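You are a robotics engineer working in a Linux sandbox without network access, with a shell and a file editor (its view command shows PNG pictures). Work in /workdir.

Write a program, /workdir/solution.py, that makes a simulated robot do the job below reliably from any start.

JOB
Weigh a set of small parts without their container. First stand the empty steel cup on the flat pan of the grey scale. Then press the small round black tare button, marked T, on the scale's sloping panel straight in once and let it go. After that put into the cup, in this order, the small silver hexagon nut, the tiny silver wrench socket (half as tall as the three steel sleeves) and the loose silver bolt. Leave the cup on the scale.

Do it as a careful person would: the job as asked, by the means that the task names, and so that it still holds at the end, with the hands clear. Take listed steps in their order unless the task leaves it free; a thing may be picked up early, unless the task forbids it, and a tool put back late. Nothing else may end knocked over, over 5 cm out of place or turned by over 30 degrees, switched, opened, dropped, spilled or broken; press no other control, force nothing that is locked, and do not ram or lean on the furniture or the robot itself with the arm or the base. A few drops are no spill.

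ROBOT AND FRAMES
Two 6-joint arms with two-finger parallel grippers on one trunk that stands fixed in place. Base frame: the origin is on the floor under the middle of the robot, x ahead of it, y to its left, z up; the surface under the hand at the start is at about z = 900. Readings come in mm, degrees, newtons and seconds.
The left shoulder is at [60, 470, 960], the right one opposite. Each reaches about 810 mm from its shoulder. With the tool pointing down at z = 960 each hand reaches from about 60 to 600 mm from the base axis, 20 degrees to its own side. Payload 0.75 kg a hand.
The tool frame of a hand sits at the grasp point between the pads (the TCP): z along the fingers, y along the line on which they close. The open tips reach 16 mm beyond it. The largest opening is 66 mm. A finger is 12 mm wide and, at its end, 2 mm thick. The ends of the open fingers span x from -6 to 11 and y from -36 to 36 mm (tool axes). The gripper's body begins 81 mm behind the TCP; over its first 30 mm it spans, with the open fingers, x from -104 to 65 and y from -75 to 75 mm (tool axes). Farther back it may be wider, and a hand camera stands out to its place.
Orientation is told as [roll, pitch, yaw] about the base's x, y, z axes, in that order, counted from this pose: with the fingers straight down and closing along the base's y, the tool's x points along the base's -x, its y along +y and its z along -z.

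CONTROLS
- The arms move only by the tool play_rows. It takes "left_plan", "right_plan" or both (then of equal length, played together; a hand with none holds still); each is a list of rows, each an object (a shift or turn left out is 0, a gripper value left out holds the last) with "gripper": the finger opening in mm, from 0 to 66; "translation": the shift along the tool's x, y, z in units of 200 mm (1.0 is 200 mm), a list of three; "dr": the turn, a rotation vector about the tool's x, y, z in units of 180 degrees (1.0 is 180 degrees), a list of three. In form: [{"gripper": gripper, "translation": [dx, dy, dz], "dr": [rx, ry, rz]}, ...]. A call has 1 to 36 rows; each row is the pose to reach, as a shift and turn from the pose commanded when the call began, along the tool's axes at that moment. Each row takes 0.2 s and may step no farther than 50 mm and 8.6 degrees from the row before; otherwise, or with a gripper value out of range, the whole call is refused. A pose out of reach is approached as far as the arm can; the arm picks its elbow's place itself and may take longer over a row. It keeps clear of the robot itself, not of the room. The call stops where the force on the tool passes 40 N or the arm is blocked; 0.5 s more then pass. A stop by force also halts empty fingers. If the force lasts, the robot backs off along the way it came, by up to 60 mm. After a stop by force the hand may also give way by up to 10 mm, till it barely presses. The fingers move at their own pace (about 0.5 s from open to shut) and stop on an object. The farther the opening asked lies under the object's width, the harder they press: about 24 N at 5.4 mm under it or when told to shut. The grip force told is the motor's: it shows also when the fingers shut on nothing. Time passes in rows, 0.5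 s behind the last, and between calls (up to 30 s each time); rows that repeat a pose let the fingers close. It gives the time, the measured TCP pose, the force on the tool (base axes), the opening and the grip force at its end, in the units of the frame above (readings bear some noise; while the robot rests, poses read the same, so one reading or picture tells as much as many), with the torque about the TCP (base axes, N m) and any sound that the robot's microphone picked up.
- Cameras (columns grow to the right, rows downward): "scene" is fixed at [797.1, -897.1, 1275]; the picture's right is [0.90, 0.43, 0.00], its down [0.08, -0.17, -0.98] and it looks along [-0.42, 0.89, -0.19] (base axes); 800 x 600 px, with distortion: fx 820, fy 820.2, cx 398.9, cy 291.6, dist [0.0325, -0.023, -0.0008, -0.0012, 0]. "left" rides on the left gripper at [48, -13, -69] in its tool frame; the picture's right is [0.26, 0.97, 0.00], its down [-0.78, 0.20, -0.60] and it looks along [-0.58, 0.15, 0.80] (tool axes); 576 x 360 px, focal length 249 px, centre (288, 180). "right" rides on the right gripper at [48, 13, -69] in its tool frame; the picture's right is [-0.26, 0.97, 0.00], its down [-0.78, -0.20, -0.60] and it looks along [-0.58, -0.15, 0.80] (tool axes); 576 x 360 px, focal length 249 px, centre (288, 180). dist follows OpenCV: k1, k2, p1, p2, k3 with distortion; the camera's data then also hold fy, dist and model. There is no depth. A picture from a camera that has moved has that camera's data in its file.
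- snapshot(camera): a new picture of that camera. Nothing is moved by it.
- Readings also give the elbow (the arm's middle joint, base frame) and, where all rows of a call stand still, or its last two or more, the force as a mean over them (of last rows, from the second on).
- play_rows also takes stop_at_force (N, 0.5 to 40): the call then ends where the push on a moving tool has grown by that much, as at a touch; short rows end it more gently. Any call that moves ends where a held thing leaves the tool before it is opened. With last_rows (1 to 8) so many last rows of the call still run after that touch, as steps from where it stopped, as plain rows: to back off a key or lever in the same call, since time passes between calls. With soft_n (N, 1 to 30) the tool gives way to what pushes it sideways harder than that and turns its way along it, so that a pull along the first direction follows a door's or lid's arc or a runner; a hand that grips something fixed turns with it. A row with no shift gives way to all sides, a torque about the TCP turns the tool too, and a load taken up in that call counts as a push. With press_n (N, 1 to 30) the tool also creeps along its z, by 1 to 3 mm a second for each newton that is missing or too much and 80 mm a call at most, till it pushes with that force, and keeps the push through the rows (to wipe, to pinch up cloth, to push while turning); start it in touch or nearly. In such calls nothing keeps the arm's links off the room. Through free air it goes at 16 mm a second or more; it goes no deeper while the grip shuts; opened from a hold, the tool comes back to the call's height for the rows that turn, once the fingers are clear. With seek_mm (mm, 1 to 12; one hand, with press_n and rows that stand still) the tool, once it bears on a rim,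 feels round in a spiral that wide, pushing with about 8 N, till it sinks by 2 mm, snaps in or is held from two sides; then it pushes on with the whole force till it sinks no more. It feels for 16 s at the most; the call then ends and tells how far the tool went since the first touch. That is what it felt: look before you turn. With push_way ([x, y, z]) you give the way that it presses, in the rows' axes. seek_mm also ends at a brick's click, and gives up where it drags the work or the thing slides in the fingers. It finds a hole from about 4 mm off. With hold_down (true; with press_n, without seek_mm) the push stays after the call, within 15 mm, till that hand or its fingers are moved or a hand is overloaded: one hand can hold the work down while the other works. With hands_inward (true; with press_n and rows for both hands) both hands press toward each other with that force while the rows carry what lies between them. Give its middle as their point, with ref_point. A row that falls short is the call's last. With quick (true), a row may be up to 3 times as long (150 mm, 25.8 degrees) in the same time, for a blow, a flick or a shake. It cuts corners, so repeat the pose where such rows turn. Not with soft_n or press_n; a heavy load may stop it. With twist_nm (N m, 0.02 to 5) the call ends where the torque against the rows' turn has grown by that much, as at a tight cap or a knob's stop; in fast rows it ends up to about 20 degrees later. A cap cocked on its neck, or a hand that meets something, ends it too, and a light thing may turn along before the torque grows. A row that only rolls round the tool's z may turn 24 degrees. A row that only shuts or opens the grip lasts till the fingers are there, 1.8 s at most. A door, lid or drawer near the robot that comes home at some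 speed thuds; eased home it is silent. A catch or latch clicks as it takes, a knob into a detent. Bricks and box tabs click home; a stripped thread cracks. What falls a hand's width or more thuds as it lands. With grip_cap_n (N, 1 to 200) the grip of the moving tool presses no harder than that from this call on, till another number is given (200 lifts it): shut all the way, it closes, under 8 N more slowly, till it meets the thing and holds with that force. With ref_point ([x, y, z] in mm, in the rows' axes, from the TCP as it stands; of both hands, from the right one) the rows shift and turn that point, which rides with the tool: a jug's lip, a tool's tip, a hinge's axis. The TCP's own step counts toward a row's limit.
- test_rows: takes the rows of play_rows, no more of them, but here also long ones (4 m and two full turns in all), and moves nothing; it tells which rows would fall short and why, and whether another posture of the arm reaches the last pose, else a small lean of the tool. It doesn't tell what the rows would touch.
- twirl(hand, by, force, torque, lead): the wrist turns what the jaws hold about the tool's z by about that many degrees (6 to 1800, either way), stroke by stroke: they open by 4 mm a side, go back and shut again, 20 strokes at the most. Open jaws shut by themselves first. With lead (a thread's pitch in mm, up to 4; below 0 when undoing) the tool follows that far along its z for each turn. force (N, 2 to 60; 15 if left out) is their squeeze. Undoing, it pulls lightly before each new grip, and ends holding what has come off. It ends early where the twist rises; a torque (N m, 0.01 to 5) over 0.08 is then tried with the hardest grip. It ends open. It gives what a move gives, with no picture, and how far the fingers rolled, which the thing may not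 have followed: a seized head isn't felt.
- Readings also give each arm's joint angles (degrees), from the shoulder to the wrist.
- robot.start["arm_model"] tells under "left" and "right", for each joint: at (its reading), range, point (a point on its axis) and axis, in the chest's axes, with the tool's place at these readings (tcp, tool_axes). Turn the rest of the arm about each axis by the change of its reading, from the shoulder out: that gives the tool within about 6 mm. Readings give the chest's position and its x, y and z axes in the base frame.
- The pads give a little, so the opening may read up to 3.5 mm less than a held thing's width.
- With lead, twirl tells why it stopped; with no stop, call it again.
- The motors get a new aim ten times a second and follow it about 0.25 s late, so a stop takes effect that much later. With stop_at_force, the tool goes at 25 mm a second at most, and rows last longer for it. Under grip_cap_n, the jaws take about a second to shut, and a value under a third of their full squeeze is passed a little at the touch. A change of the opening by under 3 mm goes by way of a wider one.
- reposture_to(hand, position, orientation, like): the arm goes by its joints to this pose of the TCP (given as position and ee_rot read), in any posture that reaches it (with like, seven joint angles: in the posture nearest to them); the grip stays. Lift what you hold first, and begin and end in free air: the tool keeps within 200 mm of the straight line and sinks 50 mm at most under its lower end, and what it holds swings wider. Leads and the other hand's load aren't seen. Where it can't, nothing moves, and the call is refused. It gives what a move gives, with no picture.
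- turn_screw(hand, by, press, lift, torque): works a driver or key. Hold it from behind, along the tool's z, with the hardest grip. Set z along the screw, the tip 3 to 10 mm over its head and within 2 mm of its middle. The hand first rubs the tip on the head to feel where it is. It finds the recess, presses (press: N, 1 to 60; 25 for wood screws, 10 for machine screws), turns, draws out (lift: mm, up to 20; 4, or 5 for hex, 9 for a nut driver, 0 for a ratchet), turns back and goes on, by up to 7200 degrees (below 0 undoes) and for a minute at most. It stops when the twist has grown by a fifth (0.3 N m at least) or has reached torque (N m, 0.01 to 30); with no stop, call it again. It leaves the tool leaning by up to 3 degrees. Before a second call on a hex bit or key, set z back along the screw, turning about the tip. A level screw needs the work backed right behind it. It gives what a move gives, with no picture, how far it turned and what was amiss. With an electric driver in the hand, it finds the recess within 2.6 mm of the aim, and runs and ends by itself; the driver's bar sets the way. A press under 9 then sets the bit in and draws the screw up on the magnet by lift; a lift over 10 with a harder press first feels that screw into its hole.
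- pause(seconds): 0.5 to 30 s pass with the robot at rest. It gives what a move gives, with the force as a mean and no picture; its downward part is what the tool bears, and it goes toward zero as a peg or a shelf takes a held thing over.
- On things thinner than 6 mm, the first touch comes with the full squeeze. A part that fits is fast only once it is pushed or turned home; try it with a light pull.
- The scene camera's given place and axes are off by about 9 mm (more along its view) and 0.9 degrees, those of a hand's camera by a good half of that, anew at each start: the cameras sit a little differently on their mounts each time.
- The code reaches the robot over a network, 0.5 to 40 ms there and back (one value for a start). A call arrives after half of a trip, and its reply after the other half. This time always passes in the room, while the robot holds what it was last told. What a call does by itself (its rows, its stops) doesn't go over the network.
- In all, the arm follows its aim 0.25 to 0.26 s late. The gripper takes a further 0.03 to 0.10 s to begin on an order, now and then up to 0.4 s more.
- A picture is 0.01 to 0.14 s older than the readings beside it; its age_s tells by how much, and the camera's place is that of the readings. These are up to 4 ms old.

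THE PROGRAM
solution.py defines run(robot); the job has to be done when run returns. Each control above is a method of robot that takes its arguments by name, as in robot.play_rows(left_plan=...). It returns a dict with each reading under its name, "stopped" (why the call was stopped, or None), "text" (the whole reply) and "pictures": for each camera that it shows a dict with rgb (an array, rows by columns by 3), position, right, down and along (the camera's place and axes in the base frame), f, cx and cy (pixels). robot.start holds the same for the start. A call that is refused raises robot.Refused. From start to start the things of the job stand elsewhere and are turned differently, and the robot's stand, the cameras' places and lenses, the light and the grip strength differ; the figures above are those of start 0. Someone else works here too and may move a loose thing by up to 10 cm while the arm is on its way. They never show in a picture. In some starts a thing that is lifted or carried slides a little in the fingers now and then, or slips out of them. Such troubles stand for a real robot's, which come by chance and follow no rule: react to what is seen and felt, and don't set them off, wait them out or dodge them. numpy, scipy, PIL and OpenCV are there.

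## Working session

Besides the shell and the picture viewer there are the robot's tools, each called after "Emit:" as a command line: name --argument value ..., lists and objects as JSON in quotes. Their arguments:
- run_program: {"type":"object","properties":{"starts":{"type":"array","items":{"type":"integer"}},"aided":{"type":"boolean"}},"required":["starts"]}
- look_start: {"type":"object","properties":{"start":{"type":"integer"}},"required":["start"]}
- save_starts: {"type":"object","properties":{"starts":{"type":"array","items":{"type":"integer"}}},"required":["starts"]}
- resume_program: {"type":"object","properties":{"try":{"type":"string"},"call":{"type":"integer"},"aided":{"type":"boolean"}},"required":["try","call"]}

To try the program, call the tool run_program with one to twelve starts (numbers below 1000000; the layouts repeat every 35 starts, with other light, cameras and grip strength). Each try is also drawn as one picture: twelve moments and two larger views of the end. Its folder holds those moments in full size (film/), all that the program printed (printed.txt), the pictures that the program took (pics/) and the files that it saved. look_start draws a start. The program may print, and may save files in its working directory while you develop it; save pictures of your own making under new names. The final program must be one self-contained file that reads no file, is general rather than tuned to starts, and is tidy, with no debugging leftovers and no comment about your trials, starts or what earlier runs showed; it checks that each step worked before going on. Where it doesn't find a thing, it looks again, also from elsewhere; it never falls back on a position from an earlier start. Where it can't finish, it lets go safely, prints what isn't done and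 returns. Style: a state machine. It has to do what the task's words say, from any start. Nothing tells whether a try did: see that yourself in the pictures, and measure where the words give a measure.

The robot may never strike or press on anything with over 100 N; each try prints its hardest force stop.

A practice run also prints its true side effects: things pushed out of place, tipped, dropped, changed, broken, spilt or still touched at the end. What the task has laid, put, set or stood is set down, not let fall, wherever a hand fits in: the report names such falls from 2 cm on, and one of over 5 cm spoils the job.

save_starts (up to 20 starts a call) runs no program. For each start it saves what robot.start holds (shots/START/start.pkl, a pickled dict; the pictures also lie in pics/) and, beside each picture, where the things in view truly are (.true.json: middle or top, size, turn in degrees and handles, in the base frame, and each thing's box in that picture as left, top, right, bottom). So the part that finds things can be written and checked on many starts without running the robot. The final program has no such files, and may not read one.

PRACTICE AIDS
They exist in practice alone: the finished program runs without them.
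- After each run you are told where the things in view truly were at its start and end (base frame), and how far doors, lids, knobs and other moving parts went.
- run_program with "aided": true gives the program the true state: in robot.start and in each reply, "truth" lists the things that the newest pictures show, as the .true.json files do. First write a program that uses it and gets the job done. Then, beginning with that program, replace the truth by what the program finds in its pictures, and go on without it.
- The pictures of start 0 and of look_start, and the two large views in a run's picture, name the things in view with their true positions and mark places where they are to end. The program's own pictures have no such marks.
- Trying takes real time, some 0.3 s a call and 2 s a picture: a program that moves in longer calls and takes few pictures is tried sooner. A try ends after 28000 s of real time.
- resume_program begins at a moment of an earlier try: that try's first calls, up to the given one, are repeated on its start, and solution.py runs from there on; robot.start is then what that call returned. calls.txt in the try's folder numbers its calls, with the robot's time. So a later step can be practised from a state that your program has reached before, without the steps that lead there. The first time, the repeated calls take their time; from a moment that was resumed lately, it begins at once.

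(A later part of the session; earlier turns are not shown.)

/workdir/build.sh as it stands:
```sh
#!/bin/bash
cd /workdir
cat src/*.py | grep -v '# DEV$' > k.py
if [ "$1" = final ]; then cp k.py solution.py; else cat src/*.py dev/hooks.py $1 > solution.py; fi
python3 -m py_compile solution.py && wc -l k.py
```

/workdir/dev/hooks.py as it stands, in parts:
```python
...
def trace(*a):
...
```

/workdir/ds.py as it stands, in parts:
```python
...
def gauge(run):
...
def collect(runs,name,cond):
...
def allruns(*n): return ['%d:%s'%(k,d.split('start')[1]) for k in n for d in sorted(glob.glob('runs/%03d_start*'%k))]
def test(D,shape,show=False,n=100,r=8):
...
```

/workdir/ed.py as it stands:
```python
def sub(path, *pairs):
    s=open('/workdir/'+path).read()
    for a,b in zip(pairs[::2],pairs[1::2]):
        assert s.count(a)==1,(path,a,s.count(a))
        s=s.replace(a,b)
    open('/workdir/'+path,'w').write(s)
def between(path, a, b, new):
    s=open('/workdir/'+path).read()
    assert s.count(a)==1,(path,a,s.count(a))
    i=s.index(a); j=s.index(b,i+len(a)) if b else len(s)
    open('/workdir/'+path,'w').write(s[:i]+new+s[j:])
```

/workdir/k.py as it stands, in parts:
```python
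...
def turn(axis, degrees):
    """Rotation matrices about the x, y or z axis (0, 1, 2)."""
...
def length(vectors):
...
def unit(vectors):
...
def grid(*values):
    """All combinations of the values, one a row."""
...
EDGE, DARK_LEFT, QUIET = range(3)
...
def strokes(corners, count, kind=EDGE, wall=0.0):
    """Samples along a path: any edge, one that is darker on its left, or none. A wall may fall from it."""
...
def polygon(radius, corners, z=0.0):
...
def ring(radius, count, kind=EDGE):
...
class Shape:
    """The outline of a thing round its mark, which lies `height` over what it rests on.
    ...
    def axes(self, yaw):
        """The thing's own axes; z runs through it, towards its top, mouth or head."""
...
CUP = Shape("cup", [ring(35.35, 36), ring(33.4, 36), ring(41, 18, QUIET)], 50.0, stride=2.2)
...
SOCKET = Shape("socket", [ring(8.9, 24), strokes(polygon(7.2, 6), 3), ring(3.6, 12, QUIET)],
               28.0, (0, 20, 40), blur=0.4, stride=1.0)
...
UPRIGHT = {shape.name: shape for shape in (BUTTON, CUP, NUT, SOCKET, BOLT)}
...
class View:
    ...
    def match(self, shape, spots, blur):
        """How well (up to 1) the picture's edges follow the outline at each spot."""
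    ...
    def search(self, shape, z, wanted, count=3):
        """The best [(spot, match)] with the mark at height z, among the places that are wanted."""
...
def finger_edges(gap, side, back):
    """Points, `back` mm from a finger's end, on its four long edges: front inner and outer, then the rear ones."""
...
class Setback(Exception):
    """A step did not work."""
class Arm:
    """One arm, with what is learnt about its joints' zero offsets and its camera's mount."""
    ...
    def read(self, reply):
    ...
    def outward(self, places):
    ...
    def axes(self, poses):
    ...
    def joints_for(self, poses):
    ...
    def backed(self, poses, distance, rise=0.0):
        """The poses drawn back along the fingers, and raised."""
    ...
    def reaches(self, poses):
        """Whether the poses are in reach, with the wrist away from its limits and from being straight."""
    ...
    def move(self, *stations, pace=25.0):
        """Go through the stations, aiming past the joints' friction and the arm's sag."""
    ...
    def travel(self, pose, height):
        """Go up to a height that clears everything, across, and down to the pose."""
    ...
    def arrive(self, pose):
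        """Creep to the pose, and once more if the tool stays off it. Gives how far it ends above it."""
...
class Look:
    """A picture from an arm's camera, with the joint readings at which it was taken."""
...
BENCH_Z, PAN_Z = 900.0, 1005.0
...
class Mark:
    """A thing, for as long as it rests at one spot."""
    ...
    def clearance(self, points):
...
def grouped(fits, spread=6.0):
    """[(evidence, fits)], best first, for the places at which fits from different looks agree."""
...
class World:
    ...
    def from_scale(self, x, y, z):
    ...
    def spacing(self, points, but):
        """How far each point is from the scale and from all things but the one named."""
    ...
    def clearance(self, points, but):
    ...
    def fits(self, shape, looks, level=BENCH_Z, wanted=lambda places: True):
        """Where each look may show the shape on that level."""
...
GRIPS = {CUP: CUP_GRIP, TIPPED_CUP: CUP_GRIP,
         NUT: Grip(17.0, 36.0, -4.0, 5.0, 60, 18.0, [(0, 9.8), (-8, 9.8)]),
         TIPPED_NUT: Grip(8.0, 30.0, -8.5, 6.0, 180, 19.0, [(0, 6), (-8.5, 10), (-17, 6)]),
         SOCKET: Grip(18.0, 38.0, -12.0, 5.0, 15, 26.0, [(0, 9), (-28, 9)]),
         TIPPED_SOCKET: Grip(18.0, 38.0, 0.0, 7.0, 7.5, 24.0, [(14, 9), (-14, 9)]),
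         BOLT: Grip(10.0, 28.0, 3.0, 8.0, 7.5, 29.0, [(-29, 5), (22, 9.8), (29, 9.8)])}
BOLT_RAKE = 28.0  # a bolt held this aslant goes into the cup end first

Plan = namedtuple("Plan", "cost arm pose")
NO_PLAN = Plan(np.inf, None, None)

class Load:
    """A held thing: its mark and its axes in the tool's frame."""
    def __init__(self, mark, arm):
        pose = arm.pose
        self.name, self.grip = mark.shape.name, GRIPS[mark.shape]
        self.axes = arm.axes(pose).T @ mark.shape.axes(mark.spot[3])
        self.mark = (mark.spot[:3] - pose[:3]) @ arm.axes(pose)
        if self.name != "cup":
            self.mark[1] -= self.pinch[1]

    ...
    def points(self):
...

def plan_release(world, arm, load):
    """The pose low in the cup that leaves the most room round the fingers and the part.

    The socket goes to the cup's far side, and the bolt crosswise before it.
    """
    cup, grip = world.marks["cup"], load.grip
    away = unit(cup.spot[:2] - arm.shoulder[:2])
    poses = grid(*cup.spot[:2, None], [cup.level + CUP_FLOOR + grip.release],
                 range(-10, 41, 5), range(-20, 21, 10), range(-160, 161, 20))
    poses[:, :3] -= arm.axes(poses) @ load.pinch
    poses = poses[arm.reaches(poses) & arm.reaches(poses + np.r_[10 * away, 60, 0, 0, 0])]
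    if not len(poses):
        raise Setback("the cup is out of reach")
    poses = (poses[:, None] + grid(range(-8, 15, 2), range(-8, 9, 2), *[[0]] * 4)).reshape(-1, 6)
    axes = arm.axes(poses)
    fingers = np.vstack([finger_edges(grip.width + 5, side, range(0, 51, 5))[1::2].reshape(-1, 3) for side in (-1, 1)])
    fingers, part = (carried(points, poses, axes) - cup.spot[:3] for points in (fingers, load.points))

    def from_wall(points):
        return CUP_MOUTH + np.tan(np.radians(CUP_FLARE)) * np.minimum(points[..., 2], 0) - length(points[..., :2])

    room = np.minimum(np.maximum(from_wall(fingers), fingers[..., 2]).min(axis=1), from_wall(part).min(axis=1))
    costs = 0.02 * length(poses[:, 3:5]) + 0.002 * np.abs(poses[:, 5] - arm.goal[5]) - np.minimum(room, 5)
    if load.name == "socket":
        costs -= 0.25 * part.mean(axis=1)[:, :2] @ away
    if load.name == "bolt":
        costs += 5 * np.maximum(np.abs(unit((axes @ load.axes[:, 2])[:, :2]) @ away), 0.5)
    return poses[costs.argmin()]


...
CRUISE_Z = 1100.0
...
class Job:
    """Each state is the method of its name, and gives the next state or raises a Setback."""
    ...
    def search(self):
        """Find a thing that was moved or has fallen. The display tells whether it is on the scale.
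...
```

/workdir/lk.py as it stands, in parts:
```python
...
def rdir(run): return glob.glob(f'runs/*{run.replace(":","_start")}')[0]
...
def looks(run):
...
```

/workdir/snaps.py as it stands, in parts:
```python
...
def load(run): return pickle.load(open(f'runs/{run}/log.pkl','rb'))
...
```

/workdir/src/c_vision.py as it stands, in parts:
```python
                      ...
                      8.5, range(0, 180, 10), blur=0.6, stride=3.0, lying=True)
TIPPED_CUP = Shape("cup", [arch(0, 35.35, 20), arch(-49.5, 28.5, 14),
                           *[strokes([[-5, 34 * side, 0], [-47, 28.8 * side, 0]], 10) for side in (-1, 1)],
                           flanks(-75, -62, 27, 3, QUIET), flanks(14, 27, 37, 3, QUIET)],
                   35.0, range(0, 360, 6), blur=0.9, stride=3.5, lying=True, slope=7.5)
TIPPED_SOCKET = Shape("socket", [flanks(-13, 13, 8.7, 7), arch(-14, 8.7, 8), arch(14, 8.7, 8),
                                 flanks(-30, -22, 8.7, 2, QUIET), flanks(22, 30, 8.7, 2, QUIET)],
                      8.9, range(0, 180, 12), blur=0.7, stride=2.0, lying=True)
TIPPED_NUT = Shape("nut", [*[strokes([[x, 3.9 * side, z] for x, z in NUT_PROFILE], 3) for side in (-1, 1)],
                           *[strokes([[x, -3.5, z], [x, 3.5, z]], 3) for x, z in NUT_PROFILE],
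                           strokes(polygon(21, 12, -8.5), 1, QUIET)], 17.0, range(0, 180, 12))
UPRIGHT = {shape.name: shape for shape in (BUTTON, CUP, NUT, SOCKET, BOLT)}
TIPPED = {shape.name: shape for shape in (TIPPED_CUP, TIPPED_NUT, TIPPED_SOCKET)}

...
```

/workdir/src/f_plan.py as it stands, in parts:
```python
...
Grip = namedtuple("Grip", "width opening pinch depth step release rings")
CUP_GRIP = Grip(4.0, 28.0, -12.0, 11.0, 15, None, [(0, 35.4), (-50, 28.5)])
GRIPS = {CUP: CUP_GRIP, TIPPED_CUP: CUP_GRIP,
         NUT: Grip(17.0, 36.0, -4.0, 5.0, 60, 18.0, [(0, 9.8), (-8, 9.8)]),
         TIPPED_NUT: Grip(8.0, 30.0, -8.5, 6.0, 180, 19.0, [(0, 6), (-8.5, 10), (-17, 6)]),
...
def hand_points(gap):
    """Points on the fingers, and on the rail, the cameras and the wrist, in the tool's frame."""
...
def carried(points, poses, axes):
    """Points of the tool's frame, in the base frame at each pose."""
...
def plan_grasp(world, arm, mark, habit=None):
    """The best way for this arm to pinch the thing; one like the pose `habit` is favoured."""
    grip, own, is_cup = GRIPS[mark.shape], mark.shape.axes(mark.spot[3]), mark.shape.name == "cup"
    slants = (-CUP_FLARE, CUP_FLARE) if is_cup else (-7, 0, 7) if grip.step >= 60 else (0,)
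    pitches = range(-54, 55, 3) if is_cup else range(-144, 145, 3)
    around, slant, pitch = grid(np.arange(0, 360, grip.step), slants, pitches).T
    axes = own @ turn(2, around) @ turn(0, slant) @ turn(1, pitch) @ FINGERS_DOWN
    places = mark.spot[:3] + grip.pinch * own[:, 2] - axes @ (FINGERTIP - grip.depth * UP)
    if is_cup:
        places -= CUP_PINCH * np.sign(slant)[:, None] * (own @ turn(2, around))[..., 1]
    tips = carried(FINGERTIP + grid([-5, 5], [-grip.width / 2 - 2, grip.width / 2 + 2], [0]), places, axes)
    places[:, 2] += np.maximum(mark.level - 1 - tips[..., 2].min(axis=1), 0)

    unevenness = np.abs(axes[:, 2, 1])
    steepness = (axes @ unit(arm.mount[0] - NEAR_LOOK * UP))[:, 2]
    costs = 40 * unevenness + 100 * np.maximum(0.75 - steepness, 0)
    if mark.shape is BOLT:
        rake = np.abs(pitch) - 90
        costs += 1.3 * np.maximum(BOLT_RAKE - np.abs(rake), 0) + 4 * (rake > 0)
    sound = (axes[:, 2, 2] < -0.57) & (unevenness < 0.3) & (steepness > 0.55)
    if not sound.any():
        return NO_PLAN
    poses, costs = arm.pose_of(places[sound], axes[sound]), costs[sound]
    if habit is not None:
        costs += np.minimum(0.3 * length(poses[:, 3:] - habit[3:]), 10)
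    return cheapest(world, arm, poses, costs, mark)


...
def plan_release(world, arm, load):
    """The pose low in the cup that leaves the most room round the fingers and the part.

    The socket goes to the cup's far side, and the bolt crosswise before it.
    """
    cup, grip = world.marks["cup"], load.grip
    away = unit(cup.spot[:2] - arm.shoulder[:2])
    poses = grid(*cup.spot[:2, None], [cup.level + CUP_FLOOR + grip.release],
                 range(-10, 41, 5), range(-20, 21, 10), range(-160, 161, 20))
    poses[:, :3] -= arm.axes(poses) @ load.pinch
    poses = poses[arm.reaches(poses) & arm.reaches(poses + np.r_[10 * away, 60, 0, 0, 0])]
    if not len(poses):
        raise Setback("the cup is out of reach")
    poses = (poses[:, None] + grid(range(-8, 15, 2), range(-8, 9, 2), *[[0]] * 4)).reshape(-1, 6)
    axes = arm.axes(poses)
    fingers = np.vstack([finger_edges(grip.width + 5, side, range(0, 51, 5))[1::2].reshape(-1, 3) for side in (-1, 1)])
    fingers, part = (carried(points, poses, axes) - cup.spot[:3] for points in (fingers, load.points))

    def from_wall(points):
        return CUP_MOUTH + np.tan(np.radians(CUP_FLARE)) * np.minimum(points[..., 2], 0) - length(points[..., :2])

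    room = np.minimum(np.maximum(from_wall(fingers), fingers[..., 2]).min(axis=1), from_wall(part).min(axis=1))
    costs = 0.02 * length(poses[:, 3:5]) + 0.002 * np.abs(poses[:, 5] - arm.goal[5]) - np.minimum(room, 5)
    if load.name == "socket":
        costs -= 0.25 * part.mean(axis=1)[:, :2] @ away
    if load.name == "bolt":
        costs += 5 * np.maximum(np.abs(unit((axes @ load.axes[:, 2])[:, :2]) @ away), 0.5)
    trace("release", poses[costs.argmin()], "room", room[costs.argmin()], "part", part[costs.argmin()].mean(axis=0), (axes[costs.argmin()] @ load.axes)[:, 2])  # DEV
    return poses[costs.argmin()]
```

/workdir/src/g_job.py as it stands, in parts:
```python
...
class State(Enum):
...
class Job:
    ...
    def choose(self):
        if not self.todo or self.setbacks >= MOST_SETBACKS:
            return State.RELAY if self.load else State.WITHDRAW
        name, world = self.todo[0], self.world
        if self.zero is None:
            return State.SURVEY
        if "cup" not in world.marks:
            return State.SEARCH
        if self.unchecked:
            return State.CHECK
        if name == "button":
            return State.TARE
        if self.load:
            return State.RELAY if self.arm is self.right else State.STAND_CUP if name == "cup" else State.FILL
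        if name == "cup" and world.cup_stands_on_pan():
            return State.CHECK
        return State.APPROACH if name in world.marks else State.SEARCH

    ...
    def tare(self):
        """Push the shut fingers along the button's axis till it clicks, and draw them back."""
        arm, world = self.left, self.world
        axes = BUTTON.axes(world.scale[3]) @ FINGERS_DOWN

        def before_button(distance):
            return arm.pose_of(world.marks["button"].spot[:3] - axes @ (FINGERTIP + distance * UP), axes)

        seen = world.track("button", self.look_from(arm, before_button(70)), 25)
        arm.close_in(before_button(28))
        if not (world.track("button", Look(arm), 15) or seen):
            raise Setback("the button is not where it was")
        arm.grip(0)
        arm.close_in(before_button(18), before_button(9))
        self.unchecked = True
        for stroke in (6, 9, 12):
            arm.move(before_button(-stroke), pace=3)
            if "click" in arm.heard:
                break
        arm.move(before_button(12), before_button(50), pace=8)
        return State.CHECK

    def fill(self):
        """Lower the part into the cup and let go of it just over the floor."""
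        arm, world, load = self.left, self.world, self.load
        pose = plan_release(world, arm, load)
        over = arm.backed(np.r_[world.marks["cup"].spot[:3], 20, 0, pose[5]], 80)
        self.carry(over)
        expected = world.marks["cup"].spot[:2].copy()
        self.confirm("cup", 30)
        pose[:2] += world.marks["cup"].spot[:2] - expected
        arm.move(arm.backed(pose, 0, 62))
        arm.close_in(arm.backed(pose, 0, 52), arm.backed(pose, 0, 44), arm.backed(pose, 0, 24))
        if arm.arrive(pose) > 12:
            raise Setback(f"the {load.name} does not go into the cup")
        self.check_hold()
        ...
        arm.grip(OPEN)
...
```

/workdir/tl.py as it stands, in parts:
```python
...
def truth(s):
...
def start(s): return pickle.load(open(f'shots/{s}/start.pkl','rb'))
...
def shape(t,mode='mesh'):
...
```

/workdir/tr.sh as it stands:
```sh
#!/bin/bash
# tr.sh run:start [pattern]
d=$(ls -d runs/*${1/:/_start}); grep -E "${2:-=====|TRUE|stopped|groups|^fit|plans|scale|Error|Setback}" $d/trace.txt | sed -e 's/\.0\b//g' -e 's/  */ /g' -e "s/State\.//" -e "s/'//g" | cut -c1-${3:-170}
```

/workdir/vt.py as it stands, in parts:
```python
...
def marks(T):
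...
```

View /tmp/a.png

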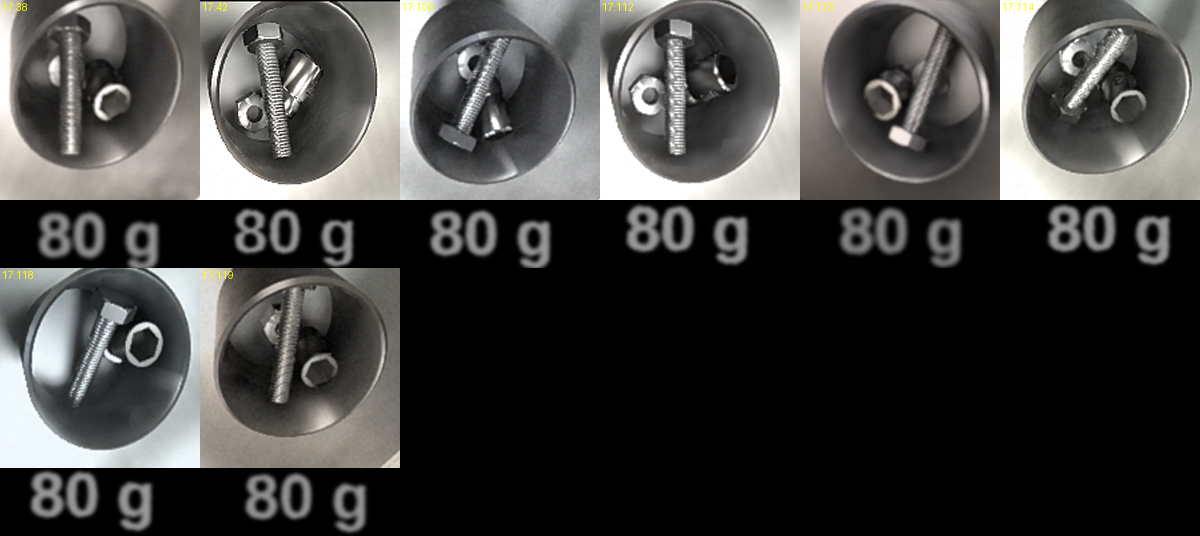

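```bash
cd /workdir && python3 - <<'E'
from ed import *
between('src/f_plan.py','def plan_release(','    poses = grid(*cup.spot','''def plan_release(world, arm, load):
    """The pose low in the cup that leaves the most room round the fingers and the part.

    Nut and socket go to opposite sides, and the bolt crosswise between them. Each new attempt turns this plan.
    """
    cup, grip = world.marks["cup"], load.grip
    away, aside = turn(2, arm.outward(cup.spot) + np.array([0, SIDE + 75 * load.attempts]))[:, :2, 0]
''')
between('src/f_plan.py','    if load.name == "socket":','    trace("release"','''    costs -= SIDE_IN_CUP[load.name] * np.clip(part.mean(axis=1)[:, :2] @ aside, -14, 14)
    if load.name == "bolt":
        costs += 5 * np.maximum(np.abs(unit((axes @ load.axes[:, 2])[:, :2]) @ aside), 0.4)
''')
sub('src/f_plan.py','''goes into the cup end first
''','''goes into the cup end first
SIDE_IN_CUP = {"nut": -0.2, "socket": 0.25, "bolt": -0.3}
SIDE = 90
''','''        self.name, self.grip = mark.shape.name, GRIPS[mark.shape]
''','''        self.name, self.grip, self.attempts = mark.shape.name, GRIPS[mark.shape], 0
''','range(-20, 21, 10), range(-160','range(-30, 31, 10), range(-160')
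E
./build.sh; cat > t21.py <<'E'
from ds import *
import k, time
rb=types.SimpleNamespace(start=pickle.load(open('shots/0/start.pkl','rb'))); arm=Arm(rb,'left')
cases=[]
for run in allruns(10,12,15,17):
    st='';last=None
    tr=open(rdir(run)+'/trace.txt').read(); w=World([]); w.scale=np.array(re.findall(r'^scale \[(.*?)\]',tr,re.M)[-1].split(),float)
    for l in tr.split('\n'):
        if l.startswith('====='): st=l
        m=re.match(r'load \[(.*?)\] \[(.*?)\]',l)
        if m: last=[np.array(x.split(),float) for x in m.groups()]
        if l.startswith('release') and last is not None:
            cases.append((run,re.search(r"\['(\w+)'",st).group(1),last,w.from_scale(126,60,1055))); last=None
for side in eval(sys.argv[1]):
    k.SIDE=side; R={}
    for run,name,(pinch,z),c in cases:
        ld=Load.__new__(Load); ld.name=name; ld.attempts=0; ld.grip=GRIPS[UPRIGHT[name]]; z=unit(z); x=unit(np.cross([0,1,0],z)); ld.axes=np.c_[x,np.cross(z,x),z]; ld.mark=pinch-ld.grip.pinch*z
        w=World([]); w.marks['cup']=Mark(CUP,np.r_[c,0]); t=time.time(); p=plan_release(w,arm,ld); t=time.time()-t
        A=arm.axes(p); F=turn(2,arm.outward(c)+side); part=(p[:3]+ld.points@A.T-c)
        fg=p[:3]-c+np.vstack([finger_edges(ld.grip.width + 5, s, range(0, 51, 5))[1::2].reshape(-1, 3) for s in (-1, 1)])@A.T
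        fw=lambda q:33+.1317*np.minimum(q[:,2],0)-length(q[:,:2])
        R.setdefault(name,[]).append([*(part.mean(0)@F)[:2],np.maximum(fw(fg),fg[:,2]).min(),fw(part).min(),part[:,2].min()+46,np.degrees(np.arccos(abs((A@z)[2]))),*p[3:5],arm.joints_for(p)[4],t])
    print('side',side,' [along, across, finger room, part room, lowest, tilt, lean, sway, j5, t]')
    for n,r in R.items(): print(' ',n,len(r),'med',np.median(r,0),'\n        min',np.min(r,0),'\n        max',np.max(r,0))
E
python3 t21.py "[0,90,-90]"
```

```text
1295 k.py
side 0  [along, across, finger room, part room, lowest, tilt, lean, sway, j5, t]
  nut 32 med [-1.5  0.   2.8 14.7 12.9  6.3  0.   0.  90.8  1. ] 
        min [ -7.7  -2.3   1.8  10.6  10.    0.  -10.    0.   79.    0.5] 
        max [  8.8   5.8   3.3  19.   14.   27.6  15.   10.  101.9   2.2]
  socket 31 med [11.6  0.   4.3  4.7  7.9 20.  20.   0.  66.4  1. ] 
        min [ 7.9 -0.8  3.1  3.8  7.7  3.3 10.   0.  60.6  0.5] 
        max [13.7  1.6  5.1  8.2  9.5 44.1 25.   0.  84.3  2.2]
  bolt 32 med [-5.9  1.5  3.3  3.6  3.4 44.  -5.  15.  97.9  1.2] 
        min [ -8.3  -6.4   0.1  -0.5  -0.6  32.6 -10.  -20.   78.9   0.5] 
        max [  1.3   9.3   4.9   4.9  19.6  81.6  15.   30.  103.8   2. ]
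side 90  [along, across, finger room, part room, lowest, tilt, lean, sway, j5, t]
  nut 32 med [ -7.    0.2   2.4  11.6  12.3  10.6   0.  -10.   89.4   0.9] 
        min [ -8.9  -7.8   1.2   7.5   9.8   0.   -5.  -10.   79.3   0.5] 
        max [-3.1  6.   3.  15.  14.  28.8 15.   0.  96.1  1.5]
  socket 31 med [ 8.5 -2.2  4.3  6.6  8.4 13.7  5.  10.  90.3  0.9] 
        min [ 6.2 -9.   3.3  2.8  7.8  5.6 -5.  10.  80.6  0.5] 
        max [11.7  3.   5.2 12.7  9.2 42.8 15.  20.  97.5  1.6]
  bolt 32 med [ -7.4  -1.4   3.5   3.5   3.2  43.6  20.  -10.   70.    1.1] 
        min [-10.5  -7.4   0.6  -0.4   0.8  34.  -10.  -20.   57.8   0.5] 
        max [ -3.7   3.3   5.8   5.1   8.   59.3  25.    0.  103.3   2.1]
side -90  [along, across, finger room, part room, lowest, tilt, lean, sway, j5, t]
  nut 32 med [-7.   0.1  2.4 12.3 12.4 10.   0.  10.  89.2  0.9] 
        min [-11.3  -2.6   1.4   6.9   9.7   2.    0.   10.   79.9   0.5] 
        max [-4.4 10.6  3.  14.5 13.7 29.3 15.  20.  94.5  1.5]
  socket 31 med [  8.   -0.4   4.2   7.9   8.6  11.2   0.  -10.   90.5   0.8] 
        min [  5.7  -3.    3.2   4.4   7.7   5.8  -5.  -10.   81.    0.5] 
        max [  9.7  10.    5.3  10.7   9.2  38.5  15.  -10.   98.9   1.6]
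  bolt 32 med [-7.3  1.3  3.3  3.5  3.2 42.9 15.  10.  72.   1. ] 
        min [-10.2  -2.   -0.5   0.2  -0.4  33.4  10.    0.   59.2   0.5] 
        max [-3.8  5.3  5.3  5.6  7.3 59.3 25.  20.  84.8  2. ]
```

```bash
cd /workdir && sed -i 's/SIDE_IN_CUP = .*/SIDE_IN_CUP = {"nut": -0.4, "socket": 0.5, "bolt": -0.2}/' src/f_plan.py && ./build.sh && python3 t21.py "[45,90,-60]"
```

```text
1295 k.py
side 45  [along, across, finger room, part room, lowest, tilt, lean, sway, j5, t]
  nut 32 med [ -9.3  -3.8   1.7   8.4  12.1  11.5  -5.  -10.   94.7   1. ] 
        min [-11.2  -8.9   0.4   7.4   9.1   5.6  -5.  -20.   79.3   0.4] 
        max [ -0.5  -1.8   3.   13.4  13.1  34.8  15.  -10.   98.2   1.6]
  socket 31 med [13.  -1.2  3.3  4.1  8.  18.  15.  10.  75.8  0.9] 
        min [10.8 -4.6  2.5  2.6  7.9  2.5 10.  10.  68.9  0.4] 
        max [14.5  4.   5.   5.7  9.6 42.8 20.  20.  83.7  1.6]
  bolt 32 med [ -6.   -2.7   3.4   3.5   3.9  46.4   5.  -20.   85.7   1.1] 
        min [-10.1  -8.   -0.1   0.1  -0.4  33.4 -10.  -30.   71.9   0.5] 
        max [ -0.1   2.7   6.5   5.4   8.8  63.9  15.   10.  102.6   2.1]
side 90  [along, across, finger room, part room, lowest, tilt, lean, sway, j5, t]
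  nut 32 med [ -8.3   1.9   2.1   9.3  12.2  11.2   0.  -10.   91.5   0.9] 
        min [-11.3  -6.6   0.9   7.5   9.8   2.9  -5.  -20.   79.3   0.4] 
        max [ -6.3   6.    3.   12.9  13.5  28.8  15.  -10.   99.1   1.4]
  socket 31 med [10.4 -4.4  3.7  4.8  7.9 20.6  5.  20.  86.2  0.8] 
        min [ 8.  -6.7  1.5  2.2  7.7  5.6  0.  10.  80.3  0.4] 
        max [12.5 -0.4  5.2  8.7  9.2 40.9 15.  20.  92.9  1.3]
  bolt 32 med [ -5.1  -3.7   3.6   3.7   3.4  45.   15.  -10.   71.7   0.9] 
        min [ -7.8  -7.4   1.8   0.7  -0.2  34.   10.  -10.   58.9   0.5] 
        max [-1.1  3.9  5.9  5.8  9.2 61.2 25.   0.  79.7  1.6]
side -60  [along, across, finger room, part room, lowest, tilt, lean, sway, j5, t]
  nut 32 med [-7.8  0.8  1.7  9.9 12.1 11.8  0.  10.  93.6  0.8] 
        min [-10.4  -3.3   0.3   3.3   9.    3.  -10.   10.   81.6   0.4] 
        max [ -4.8  15.2   2.9  12.8  13.5  35.9  15.   20.  101.9   1.3]
  socket 31 med [ 10.5   5.3   3.8   5.1   8.   18.   15.  -10.   75.9   0.7] 
        min [  8.7   1.8   3.2   3.3   7.7   3.   10.  -10.   65.9   0.4] 
        max [ 11.7   8.1   5.2   9.6   9.6  45.2  20.  -10.   84.3   1.2]
  bolt 32 med [-6.7  3.   3.2  3.3  3.4 44.3 10.  20.  81.4  0.9] 
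        min [-10.4  -3.3   0.1   0.7  -0.4  33.4  -5.  -10.   71.9   0.4] 
        max [-2.2  7.   5.3  5.9  8.5 63.1 15.  20.  99.5  1.6]
```

```bash
cd /workdir && python3 - <<'E'
from ed import *
sub('src/f_plan.py','''SIDE_IN_CUP = {"nut": -0.4, "socket": 0.5, "bolt": -0.2}
SIDE = 90
''','''SIDE_IN_CUP = {"nut": -0.35, "socket": 0.45, "bolt": -0.2}  # how strongly each part is drawn to one side
''','[0, SIDE + 75 * load.attempts]','[0, 60 + 100 * load.attempts]')
sub('src/g_job.py','''        if arm.arrive(pose) > 12:
''','''        if arm.arrive(pose) > 12 + load.attempts:
            load.attempts += 1
''','''        if self.load:
            return State.RELAY if self.arm is self.right else State.STAND_CUP if name == "cup" else State.FILL
''','''        if self.load and (self.arm is self.right or self.load.attempts > 3):
            return State.RELAY
        if self.load:
            return State.STAND_CUP if name == "cup" else State.FILL
''')
E
./build.sh; ./tr.sh 17:100 "." 170 | awk '/===== TARE/{p=1} /===== CHECK/{p=0} p' | grep -v adjust; ./tr.sh 17:100 "groups bolt" 200; ./tr.sh 17:119 "fit socket" 200; ./tr.sh 17:38 "fit (socket|cup)" 200
```

```text
1297 k.py
===== TARE [button, nut, socket, bolt] call 55 cpu 103
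 56 l 11 [ 353.6 283.6 1041.5 26.9 15.4 27.6] err [-0.6 0.9 3. 0.7 0.3 -0.1] F [ 1. -0. 8.] gap 66.00 t 135.40
 look 22 
fit button was [394.9 282.8 966. -1.9] [0.5 0.5 0. 3.7] 0.63 true [396, 290, 964]
 58 l 6 [ 375.3 283.3 1005.4 27.3 14.6 26. ] err [-0.4 1.3 2.3 0.6 0.2 -0.2] F [ 0. -2. 9.] gap 66.00 t 137.50
 look 23 
fit button was [395.2 282.9 966. 1.8] [ 0.3 0.3 0. -2.9] 0.66 true [396, 290, 964]
grip 0 -> 0.00 22.80 err [ 0. 2. 0.2 0.4 0.1 -0.1]
 61 l 2 [380.5 283.3 996.8 27.4 14.4 25.6] err [-0.7 0.7 0.5 -0. 0.2 0.1] F [-1. -1. 7.] gap 0.00 t 139.80
 62 l 2 [385.1 283.3 989. 27.5 14.2 25.3] err [-0.1 -0.1 0.8 0.1 0.3 0.2] F [-0. -3. 8.] gap 0.00 t 140.90
 EVENT call 63 t 142.70 at [392.5 282.4 978. 27.8 13.7 24.9] gap 0.00 click
 63 l 5 [392.8 283.1 976.1 27.6 14. 24.8] err [-0.3 -0.7 1.8 0.2 -0.2 0.2] F [-1. -3. 9.] gap 0.00 t 142.70
 64 l 8 [ 364.2 283.7 1024.3 27.1 15. 26.8] err [ 0.6 1.3 0.9 0.5 -0.3 -0.2] F [ 2. 1. -10.] gap 0.00 t 145.20
groups bolt 0.95 [501. -27. 908. 193.] 8:0.88,0:0.83,6:0.82 | 0.56 [511. -25. 908. 194.] 1:0.88,11:0.66,0:0.51 | true [507, -20, 909]
fit socket was [280. 149.4 928. 21.1] [ 0.6 -0.3 0. 0.8] 0.36 [-5.4 -4.1 0. -2.5] 0.27 true [282, 150, 914]
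fit socket was [280. 149.4 928. 21.1] [ 0.7 -0.1 0. -23.9] 0.41 [-7.6 -5.2 0. 3.4] 0.27 true [282, 150, 914]
fit cup was [506.9 106.9 950. 0. ] [-0. -0.6 0. 0. ] 0.92 [ 0. -0.6 0. 0. ] 0.91 true [508, 104, 925]
fit cup was [507. 106.6 950. 0. ] [ 0.2 -1. 0. 0. ] 0.54 [ 0.4 -0.4 0. 0. ] 0.52 true [508, 104, 925]
fit cup was [ 518.9 352.9 1055. 25. ] [ 0.2 0.8 0. -25. ] 0.92 [ 0.1 0.9 0. -25. ] 0.92 true [521, 352, 1030]
fit cup was [ 519.8 353. 1055. 0. ] [ 1.6 -0.3 0. 0. ] 0.77 [0.4 0.5 0. 0. ] 0.71 true [521, 352, 1030]
fit cup was [ 520.1 352.9 1055. 0. ] [-1.8 -0.4 0. 0. ] 0.82 [-3. 0.4 0. 0. ] 0.77 true [518, 352, 1030]
fit socket was [475.2 -76.2 928. 39.7] [ 0. -0.2 0. -5.6] 0.72 [ 4.3 2.6 0. 16. ] 0.20 true [475, -78, 914]
fit socket was [475.1 -76.3 928. 34.1] [-0.4 0.6 0. 4. ] 0.60 [14. -9.3 0. 7.9] 0.35 true [475, -78, 914]
fit socket was [340. 20. 928. 61.9] [ -1.6 -1.3 0. -22.5] 0.67 [ -1. -18.4 0. -32.2] 0.33 true [338, 18, 914]
fit socket was [338.4 18.7 928. 39.4] [0.1 0.2 0. 7.1] 0.49 [ -3.7 -4.8 0. -41.2] 0.33 true [338, 18, 914]
fit socket was [338.4 18.7 928. 39.4] [0.4 0.5 0. 6.8] 0.43 [-7.5 -5.3 0. -1.1] 0.31 true [338, 18, 914]
fit cup was [ 518.4 352.7 1055. 0. ] [-1. 1. 0. 0.] 0.76 [-1. 1. 0. 0.] 0.76 true [518, 352, 1030]
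fit cup was [ 517.7 353.3 1055. 0. ] [ 1.2 -0.5 0. 0. ] 0.78 [ 1.2 -0.3 0. 0. ] 0.78 true [518, 352, 1030]
fit cup was [ 518.9 352.9 1055. 0. ] [-1.1 0.3 0. 0. ] 0.43 [-4.1 1.1 0. 0. ] 0.31 true [518, 352, 1030]
fit cup was [ 518.9 352.9 1055. 0. ] [-1.2 0.7 0. 0. ] 0.78 [-1.2 0.7 0. 0. ] 0.78 true [519, 352, 1030]
```

```bash
cd /workdir && sed -i 's/for stroke in (6, 9, 12)/for stroke in (8, 11, 14)/' src/g_job.py && ./build.sh && ./tr.sh 17:100 "adjust|groups|INHAND" 170 | awk 'NR<=16 || /INHAND/ || NR%6==0' | head -40; cat > t22.py <<'E'
from ds import *
from multiprocessing import Pool
def f(run): return [d for d in collect([run],'socket',lambda t:t['tilt']<5 and t['centre'][2]<920) if length(d[3]-d[6])<330]
if __name__=='__main__':
    D=sum(Pool(4).map(f,allruns(10,12,15,17)),[]); pickle.dump(D,open('/tmp/sock.pkl','wb'))
    m=test(D,SOCKET,r=6); dist=np.array([length(d[3]-d[6]) for d in D])
    for a,b in ((0,140),(140,200),(200,270),(270,330)):
        s=(dist>a)&(dist<=b); print(a,b,s.sum(),np.percentile(m[s],[0,5,15,50,90])*100)
    near=[i for i in np.argsort(m) if dist[i]<200][:24]
    test([D[i] for i in near],SOCKET,True,160,6)
E
python3 t22.py; nproc
```

```text
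1297 k.py
groups cup 0.54 [554. 120. 950. 0.] 8:0.87,10:0.68,9:0.42 | 0.03 [ 252. -126. 950. 0.] 3:0.43 | true [553, 114, 925]
groups nut 0.99 [450. 138. 908. 22.] 9:0.87,10:0.86,12:0.85 | true [450, 128, 904]
groups socket 0.75 [493. -69. 928. 8.] 8:0.95,7:0.89,1:0.53 | 0.06 [567. -81. 928. 9.] 11:0.46,0:0.43 | true [490, -82, 914]
groups button 0.70 [394. 299. 966. -1.] 4:0.87,9:0.73,12:0.71 | true [396, 290, 964]
adjust [-0. 0.2 -0. -2.6 -0.8 0.7] [-0.4 0.1 0. -1.5 0.2 -0.1] n 14 miss [0.3 0.8 1. ] [1.]
groups button 0.74 [394. 283. 966. -2.] 4:0.87,9:0.75,12:0.73 | true [396, 290, 964]
groups cup 0.54 [549. 105. 950. 0.] 8:0.84,10:0.71 | 0.04 [539. 134. 950. 0.] 9:0.44 | true [553, 114, 925]
groups nut 1.03 [445. 120. 908. -3.] 9:0.88,12:0.87,10:0.85 | 0.03 [484. -88. 908. 26.] 8:0.43 | true [450, 128, 904]
groups socket 0.73 [482. -90. 928. 1.] 8:0.94,7:0.89 | 0.13 [496. -90. 928. 9.] 1:0.53 | true [490, -82, 914]
groups bolt 0.95 [501. -27. 908. 193.] 8:0.88,0:0.83,6:0.82 | 0.56 [511. -25. 908. 194.] 1:0.88,11:0.66,0:0.51 | true [507, -20, 909]
groups sleeve 0.23 [ 608. -176. 955. 0.] 0:0.63 | 0.13 [ 599. -117. 955. 0.] 0:0.53 | 0.02 [ 609. -113. 955. 0.] 1:0.42 | 0.00 [538. 110. 955. 0.] 8:0.40 | true 
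adjust [ 0.1 0.2 -0.1 -2.6 -0.7 0.7] [-0.5 -0. 0. -1.3 0.5 0.6] n 19 miss [0.2 0.7 0.8] [0.3]
adjust [ 0.1 0.2 -0. -2.6 -0.8 0.7] [-0.5 -0. 0. -1.3 0.5 0.6] n 20 miss [0.2 0.7 0.9] [0.3]
adjust [ 0. 0.2 -0. -2.6 -0.8 0.7] [-0.5 -0. 0. -1.4 0.5 0.6] n 21 miss [0.2 0.7 1. ] [0.3]
 look 16 TRUE cup [552, 113, 926] y72 t2 INHAND [ -7.8 -32.7 21.6]
 look 17 TRUE cup [550, 115, 960] y72 t2 INHAND [ -7.3 -33.4 21.6]
 look 18 TRUE cup [522, 346, 1056] y92 t2 INHAND [ -6.8 -32.6 21.6]
 look 19 TRUE cup [522, 350, 1032] y92 t2 INHAND [ -7.6 -32.9 21.6]
 look 27 TRUE nut [450, 128, 904] y176 t0 INHAND [-4. 3.1 11.9]
 look 28 TRUE nut [448, 123, 936] y176 t0 INHAND [-3.8 3. 13.7]
 look 29 TRUE nut [500, 352, 1115] y144 t15 INHAND [ 2.1 7.9 15.5]
 look 30 TRUE nut [524, 354, 1021] y147 t4 INHAND [ 1.7 8.9 18. ]
adjust [ 0. 0.2 0.1 -2.5 -1. 0.7] [-0.5 0. 0. -1.4 0.5 0.6] n 29 miss [0.3 0.6 1.4] [0.]
 look 35 TRUE socket [490, -83, 914] y114 t0 INHAND [ 0.7 5.1 12.7]
 look 36 TRUE socket [489, -85, 947] y114 t0 INHAND [ 0. 4.7 13.5]
 look 37 TRUE socket [337, 43, 930] y137 t6 INHAND [ 1.1 3.8 18.9]
 look 38 TRUE socket [337, 44, 915] y137 t7 INHAND [ 0.6 3.2 18.8]
adjust [ 0.2 0.2 0.1 -2.5 -1. 0.7] [ 0.2 -0.1 -0. -2.7 0.7 2.1] n 31 miss [0.3 0.6 1.4] [0.]
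 look 46 TRUE socket [337, 47, 914] y139 t0 INHAND [-0.9 5.1 13.5]
 look 47 TRUE socket [338, 45, 947] y139 t0 INHAND [-1.1 4.5 14. ]
 look 48 TRUE socket [498, 354, 1115] y104 t20 INHAND [ 6.4 6.9 13.7]
 look 49 TRUE socket [530, 345, 1034] y105 t14 INHAND [ 6.1 6.5 14.1]
 look 54 TRUE bolt [508, -21, 909] y11 t0 INHAND [ 9.7 -5.5 12.7]
 look 55 TRUE bolt [492, -17, 937] y11 t0 INHAND [ 9.6 -5.3 12.7]
 look 56 TRUE bolt [502, 359, 1117] y87 t43 INHAND [10.7 1.3 13.8]
 look 57 TRUE cup [526, 344, 1030] y94 t0 nut [525, 349, 1017] y147 t33 socket [537, 337, 1029] y75 t49 bolt [524, 346, 1032] y100 t34 INHAND [10.4 0.7 12.2]
0 140 32 [21.4 36.2 42.6 66.7 88.8]
140 200 70 [ 0.  37.5 49.3 79.1 96.7]
200 270 33 [ 0.  18.6 41.  73.4 92.5]
270 330 133 [ 0.  41.  49.9 72.6 95.1]
2
```

View /tmp/a.png

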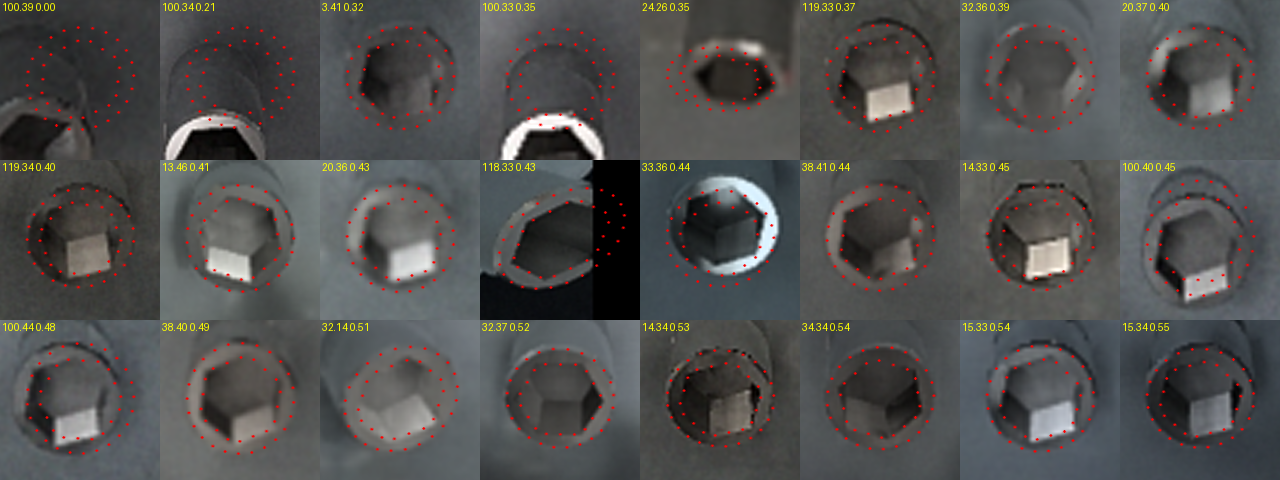

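```bash
cd /workdir && cat > t23.py <<'E'
from ds import *
from multiprocessing import Pool
def S(*q,**kw): return Shape("socket",[ring(8.9,24),strokes(polygon(7.2,6),3),*q],28.0,(0,20,40),**{**dict(blur=.4,stride=1.0),**kw})
V={'cur':S(ring(3.6,12,QUIET)),'out':S(ring(14,12,QUIET)),'both':S(ring(3.6,6,QUIET),ring(14,12,QUIET)),'both2':S(ring(2,6,QUIET),ring(13,12,QUIET))}
def false(run):
    g=gauge(run); L=looks(run)[:13]; p=g(L[0].truth['socket']['centre']) if 'socket' in L[0].truth else g([l.truth['socket']['centre'] for l in L if 'socket' in l.truth][0])
    tr=open(rdir(run)+'/trace.txt').read(); w=World([]); w.scale=np.array(re.findall(r'^scale \[(.*?)\]',tr,re.M)[-1].split(),float); o={}
    for n,s in V.items():
        G=grouped(w.fits(s,L)); near=lambda e:length((e[1][0].spot[:3]-p)[:2])<25
        o[n]=(max([e[0] for e in G if near(e)],default=0),max([e[0] for e in G if not near(e)],default=0))
    return o
if __name__=='__main__':
    D=pickle.load(open('/tmp/sock.pkl','rb')); dist=np.array([length(d[3]-d[6]) for d in D])
    for n,s in V.items():
        m=test(D,s,r=6); print(n,np.percentile(m[dist<200],[5,15,30,50,90])*100,np.percentile(m[dist>=200],[5,15,30,50,90])*100)
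    R=Pool(2).map(false,allruns(15,17))
    for n in V: print(n,'true',np.sort([r[n][0] for r in R])*100//1,'false',np.sort([r[n][1] for r in R])[::-1]*100//1)
E
time python3 t23.py
```

```text
cur [36.7 45.5 61.6 75.1 95. ] [37.3 49.1 60.1 72.9 95. ]
out [44.4 56.8 67.9 77.4 97. ] [48.4 59.5 72.1 81.8 96.2]
both [43.4 52.7 65.8 77.  96.6] [42.4 55.7 69.6 78.6 95.8]
both2 [44.  54.2 65.7 77.5 97.1] [43.6 56.7 70.8 79.4 95.5]
cur true [ 62.  62.  65.  68.  73.  75.  79.  85.  91.  92. 100. 103. 106. 110. 124. 129.] false [28. 28. 26. 24. 21. 21. 20. 19. 18. 15. 14. 14. 14. 12. 11.  9.]
out true [ 69.  70.  79.  83.  84.  85.  97.  98.  98. 105. 107. 110. 115. 116. 132. 142.] false [80. 67. 64. 54. 52. 52. 49. 48. 47. 44. 43. 43. 42. 40. 38. 36.]
both true [ 67.  68.  74.  79.  79.  81.  90.  96.  96. 100. 106. 106. 111. 113. 130. 138.] false [33. 29. 29. 27. 27. 25. 25. 24. 23. 22. 21. 20. 19. 19. 19. 19.]
both2 true [ 66.  67.  75.  81.  82.  83.  92.  96.  96. 101. 107. 109. 111. 111. 127. 140.] false [53. 45. 41. 41. 39. 38. 37. 36. 36. 35. 35. 35. 32. 31. 29. 26.]
real	4m52.846s
user	8m20.775s
sys	0m10.716s
```

```bash
cd /workdir && python3 - <<'E'
from ed import *
between('src/c_vision.py','TIPPED_CUP = Shape','TIPPED_SOCKET = ','')
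sub('src/c_vision.py','(TIPPED_CUP, TIPPED_NUT, TIPPED_SOCKET)','(TIPPED_NUT, TIPPED_SOCKET)')
sub('src/f_plan.py','''CUP_GRIP = Grip(4.0, 28.0, -12.0, 11.0, 15, None, [(0, 35.4), (-50, 28.5)])
GRIPS = {CUP: CUP_GRIP, TIPPED_CUP: CUP_GRIP,
''','''GRIPS = {CUP: Grip(4.0, 28.0, -12.0, 11.0, 15, None, [(0, 35.4), (-50, 28.5)]),
''','mark.shape.name == "cup"','mark.shape is CUP')
E
cat > dev/e6.py <<'E'

# practice harness: drops the nut on its edge
_carry = Job.carry; _LEFT = [3]
def _edge_carry(self, pose):
    arm, world, load = self.arm, self.world, self.load
    if arm is self.right or load.name != 'nut' or not _LEFT[0] or world.marks['nut'].shape is TIPPED_NUT: return _carry(self, pose)
    _LEFT[0] -= 1
    places = grid(range(340, 481, 20), range(0, 200, 20), [BENCH_Z]); place = places[np.argmax(np.minimum(world.spacing(places, 'nut'), 90))]
    P = grid(*place[:2, None], range(925, 1000, 5), range(0, 76, 5), range(-30, 31, 10), range(-160, 161, 10)); A = arm.axes(P)
    P = P[(np.abs((A @ load.axes[:, 2])[:, 2]) < 0.2) & arm.reaches(P)]
    if not len(P): return _carry(self, pose)
    P = P[world.clearance(carried(np.vstack(hand_points(30)), P, arm.axes(P)), 'nut').min(axis=1) > 12]
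    if not len(P): return _carry(self, pose)
    p = P[np.argmin(P[:, 2] + 0.3 * P[:, 3])]
    arm.travel(p, CRUISE_Z); trace('DROP nut edge', arm.pose); Look(arm)
    arm.grip(arm.gap + 8); arm.move(arm.backed(p, 30, 40)); arm.grip(0)
    raise Setback('drop nut edge')
Job.carry = _edge_carry
E
./build.sh dev/e6.py
```

```text
1292 k.py
```

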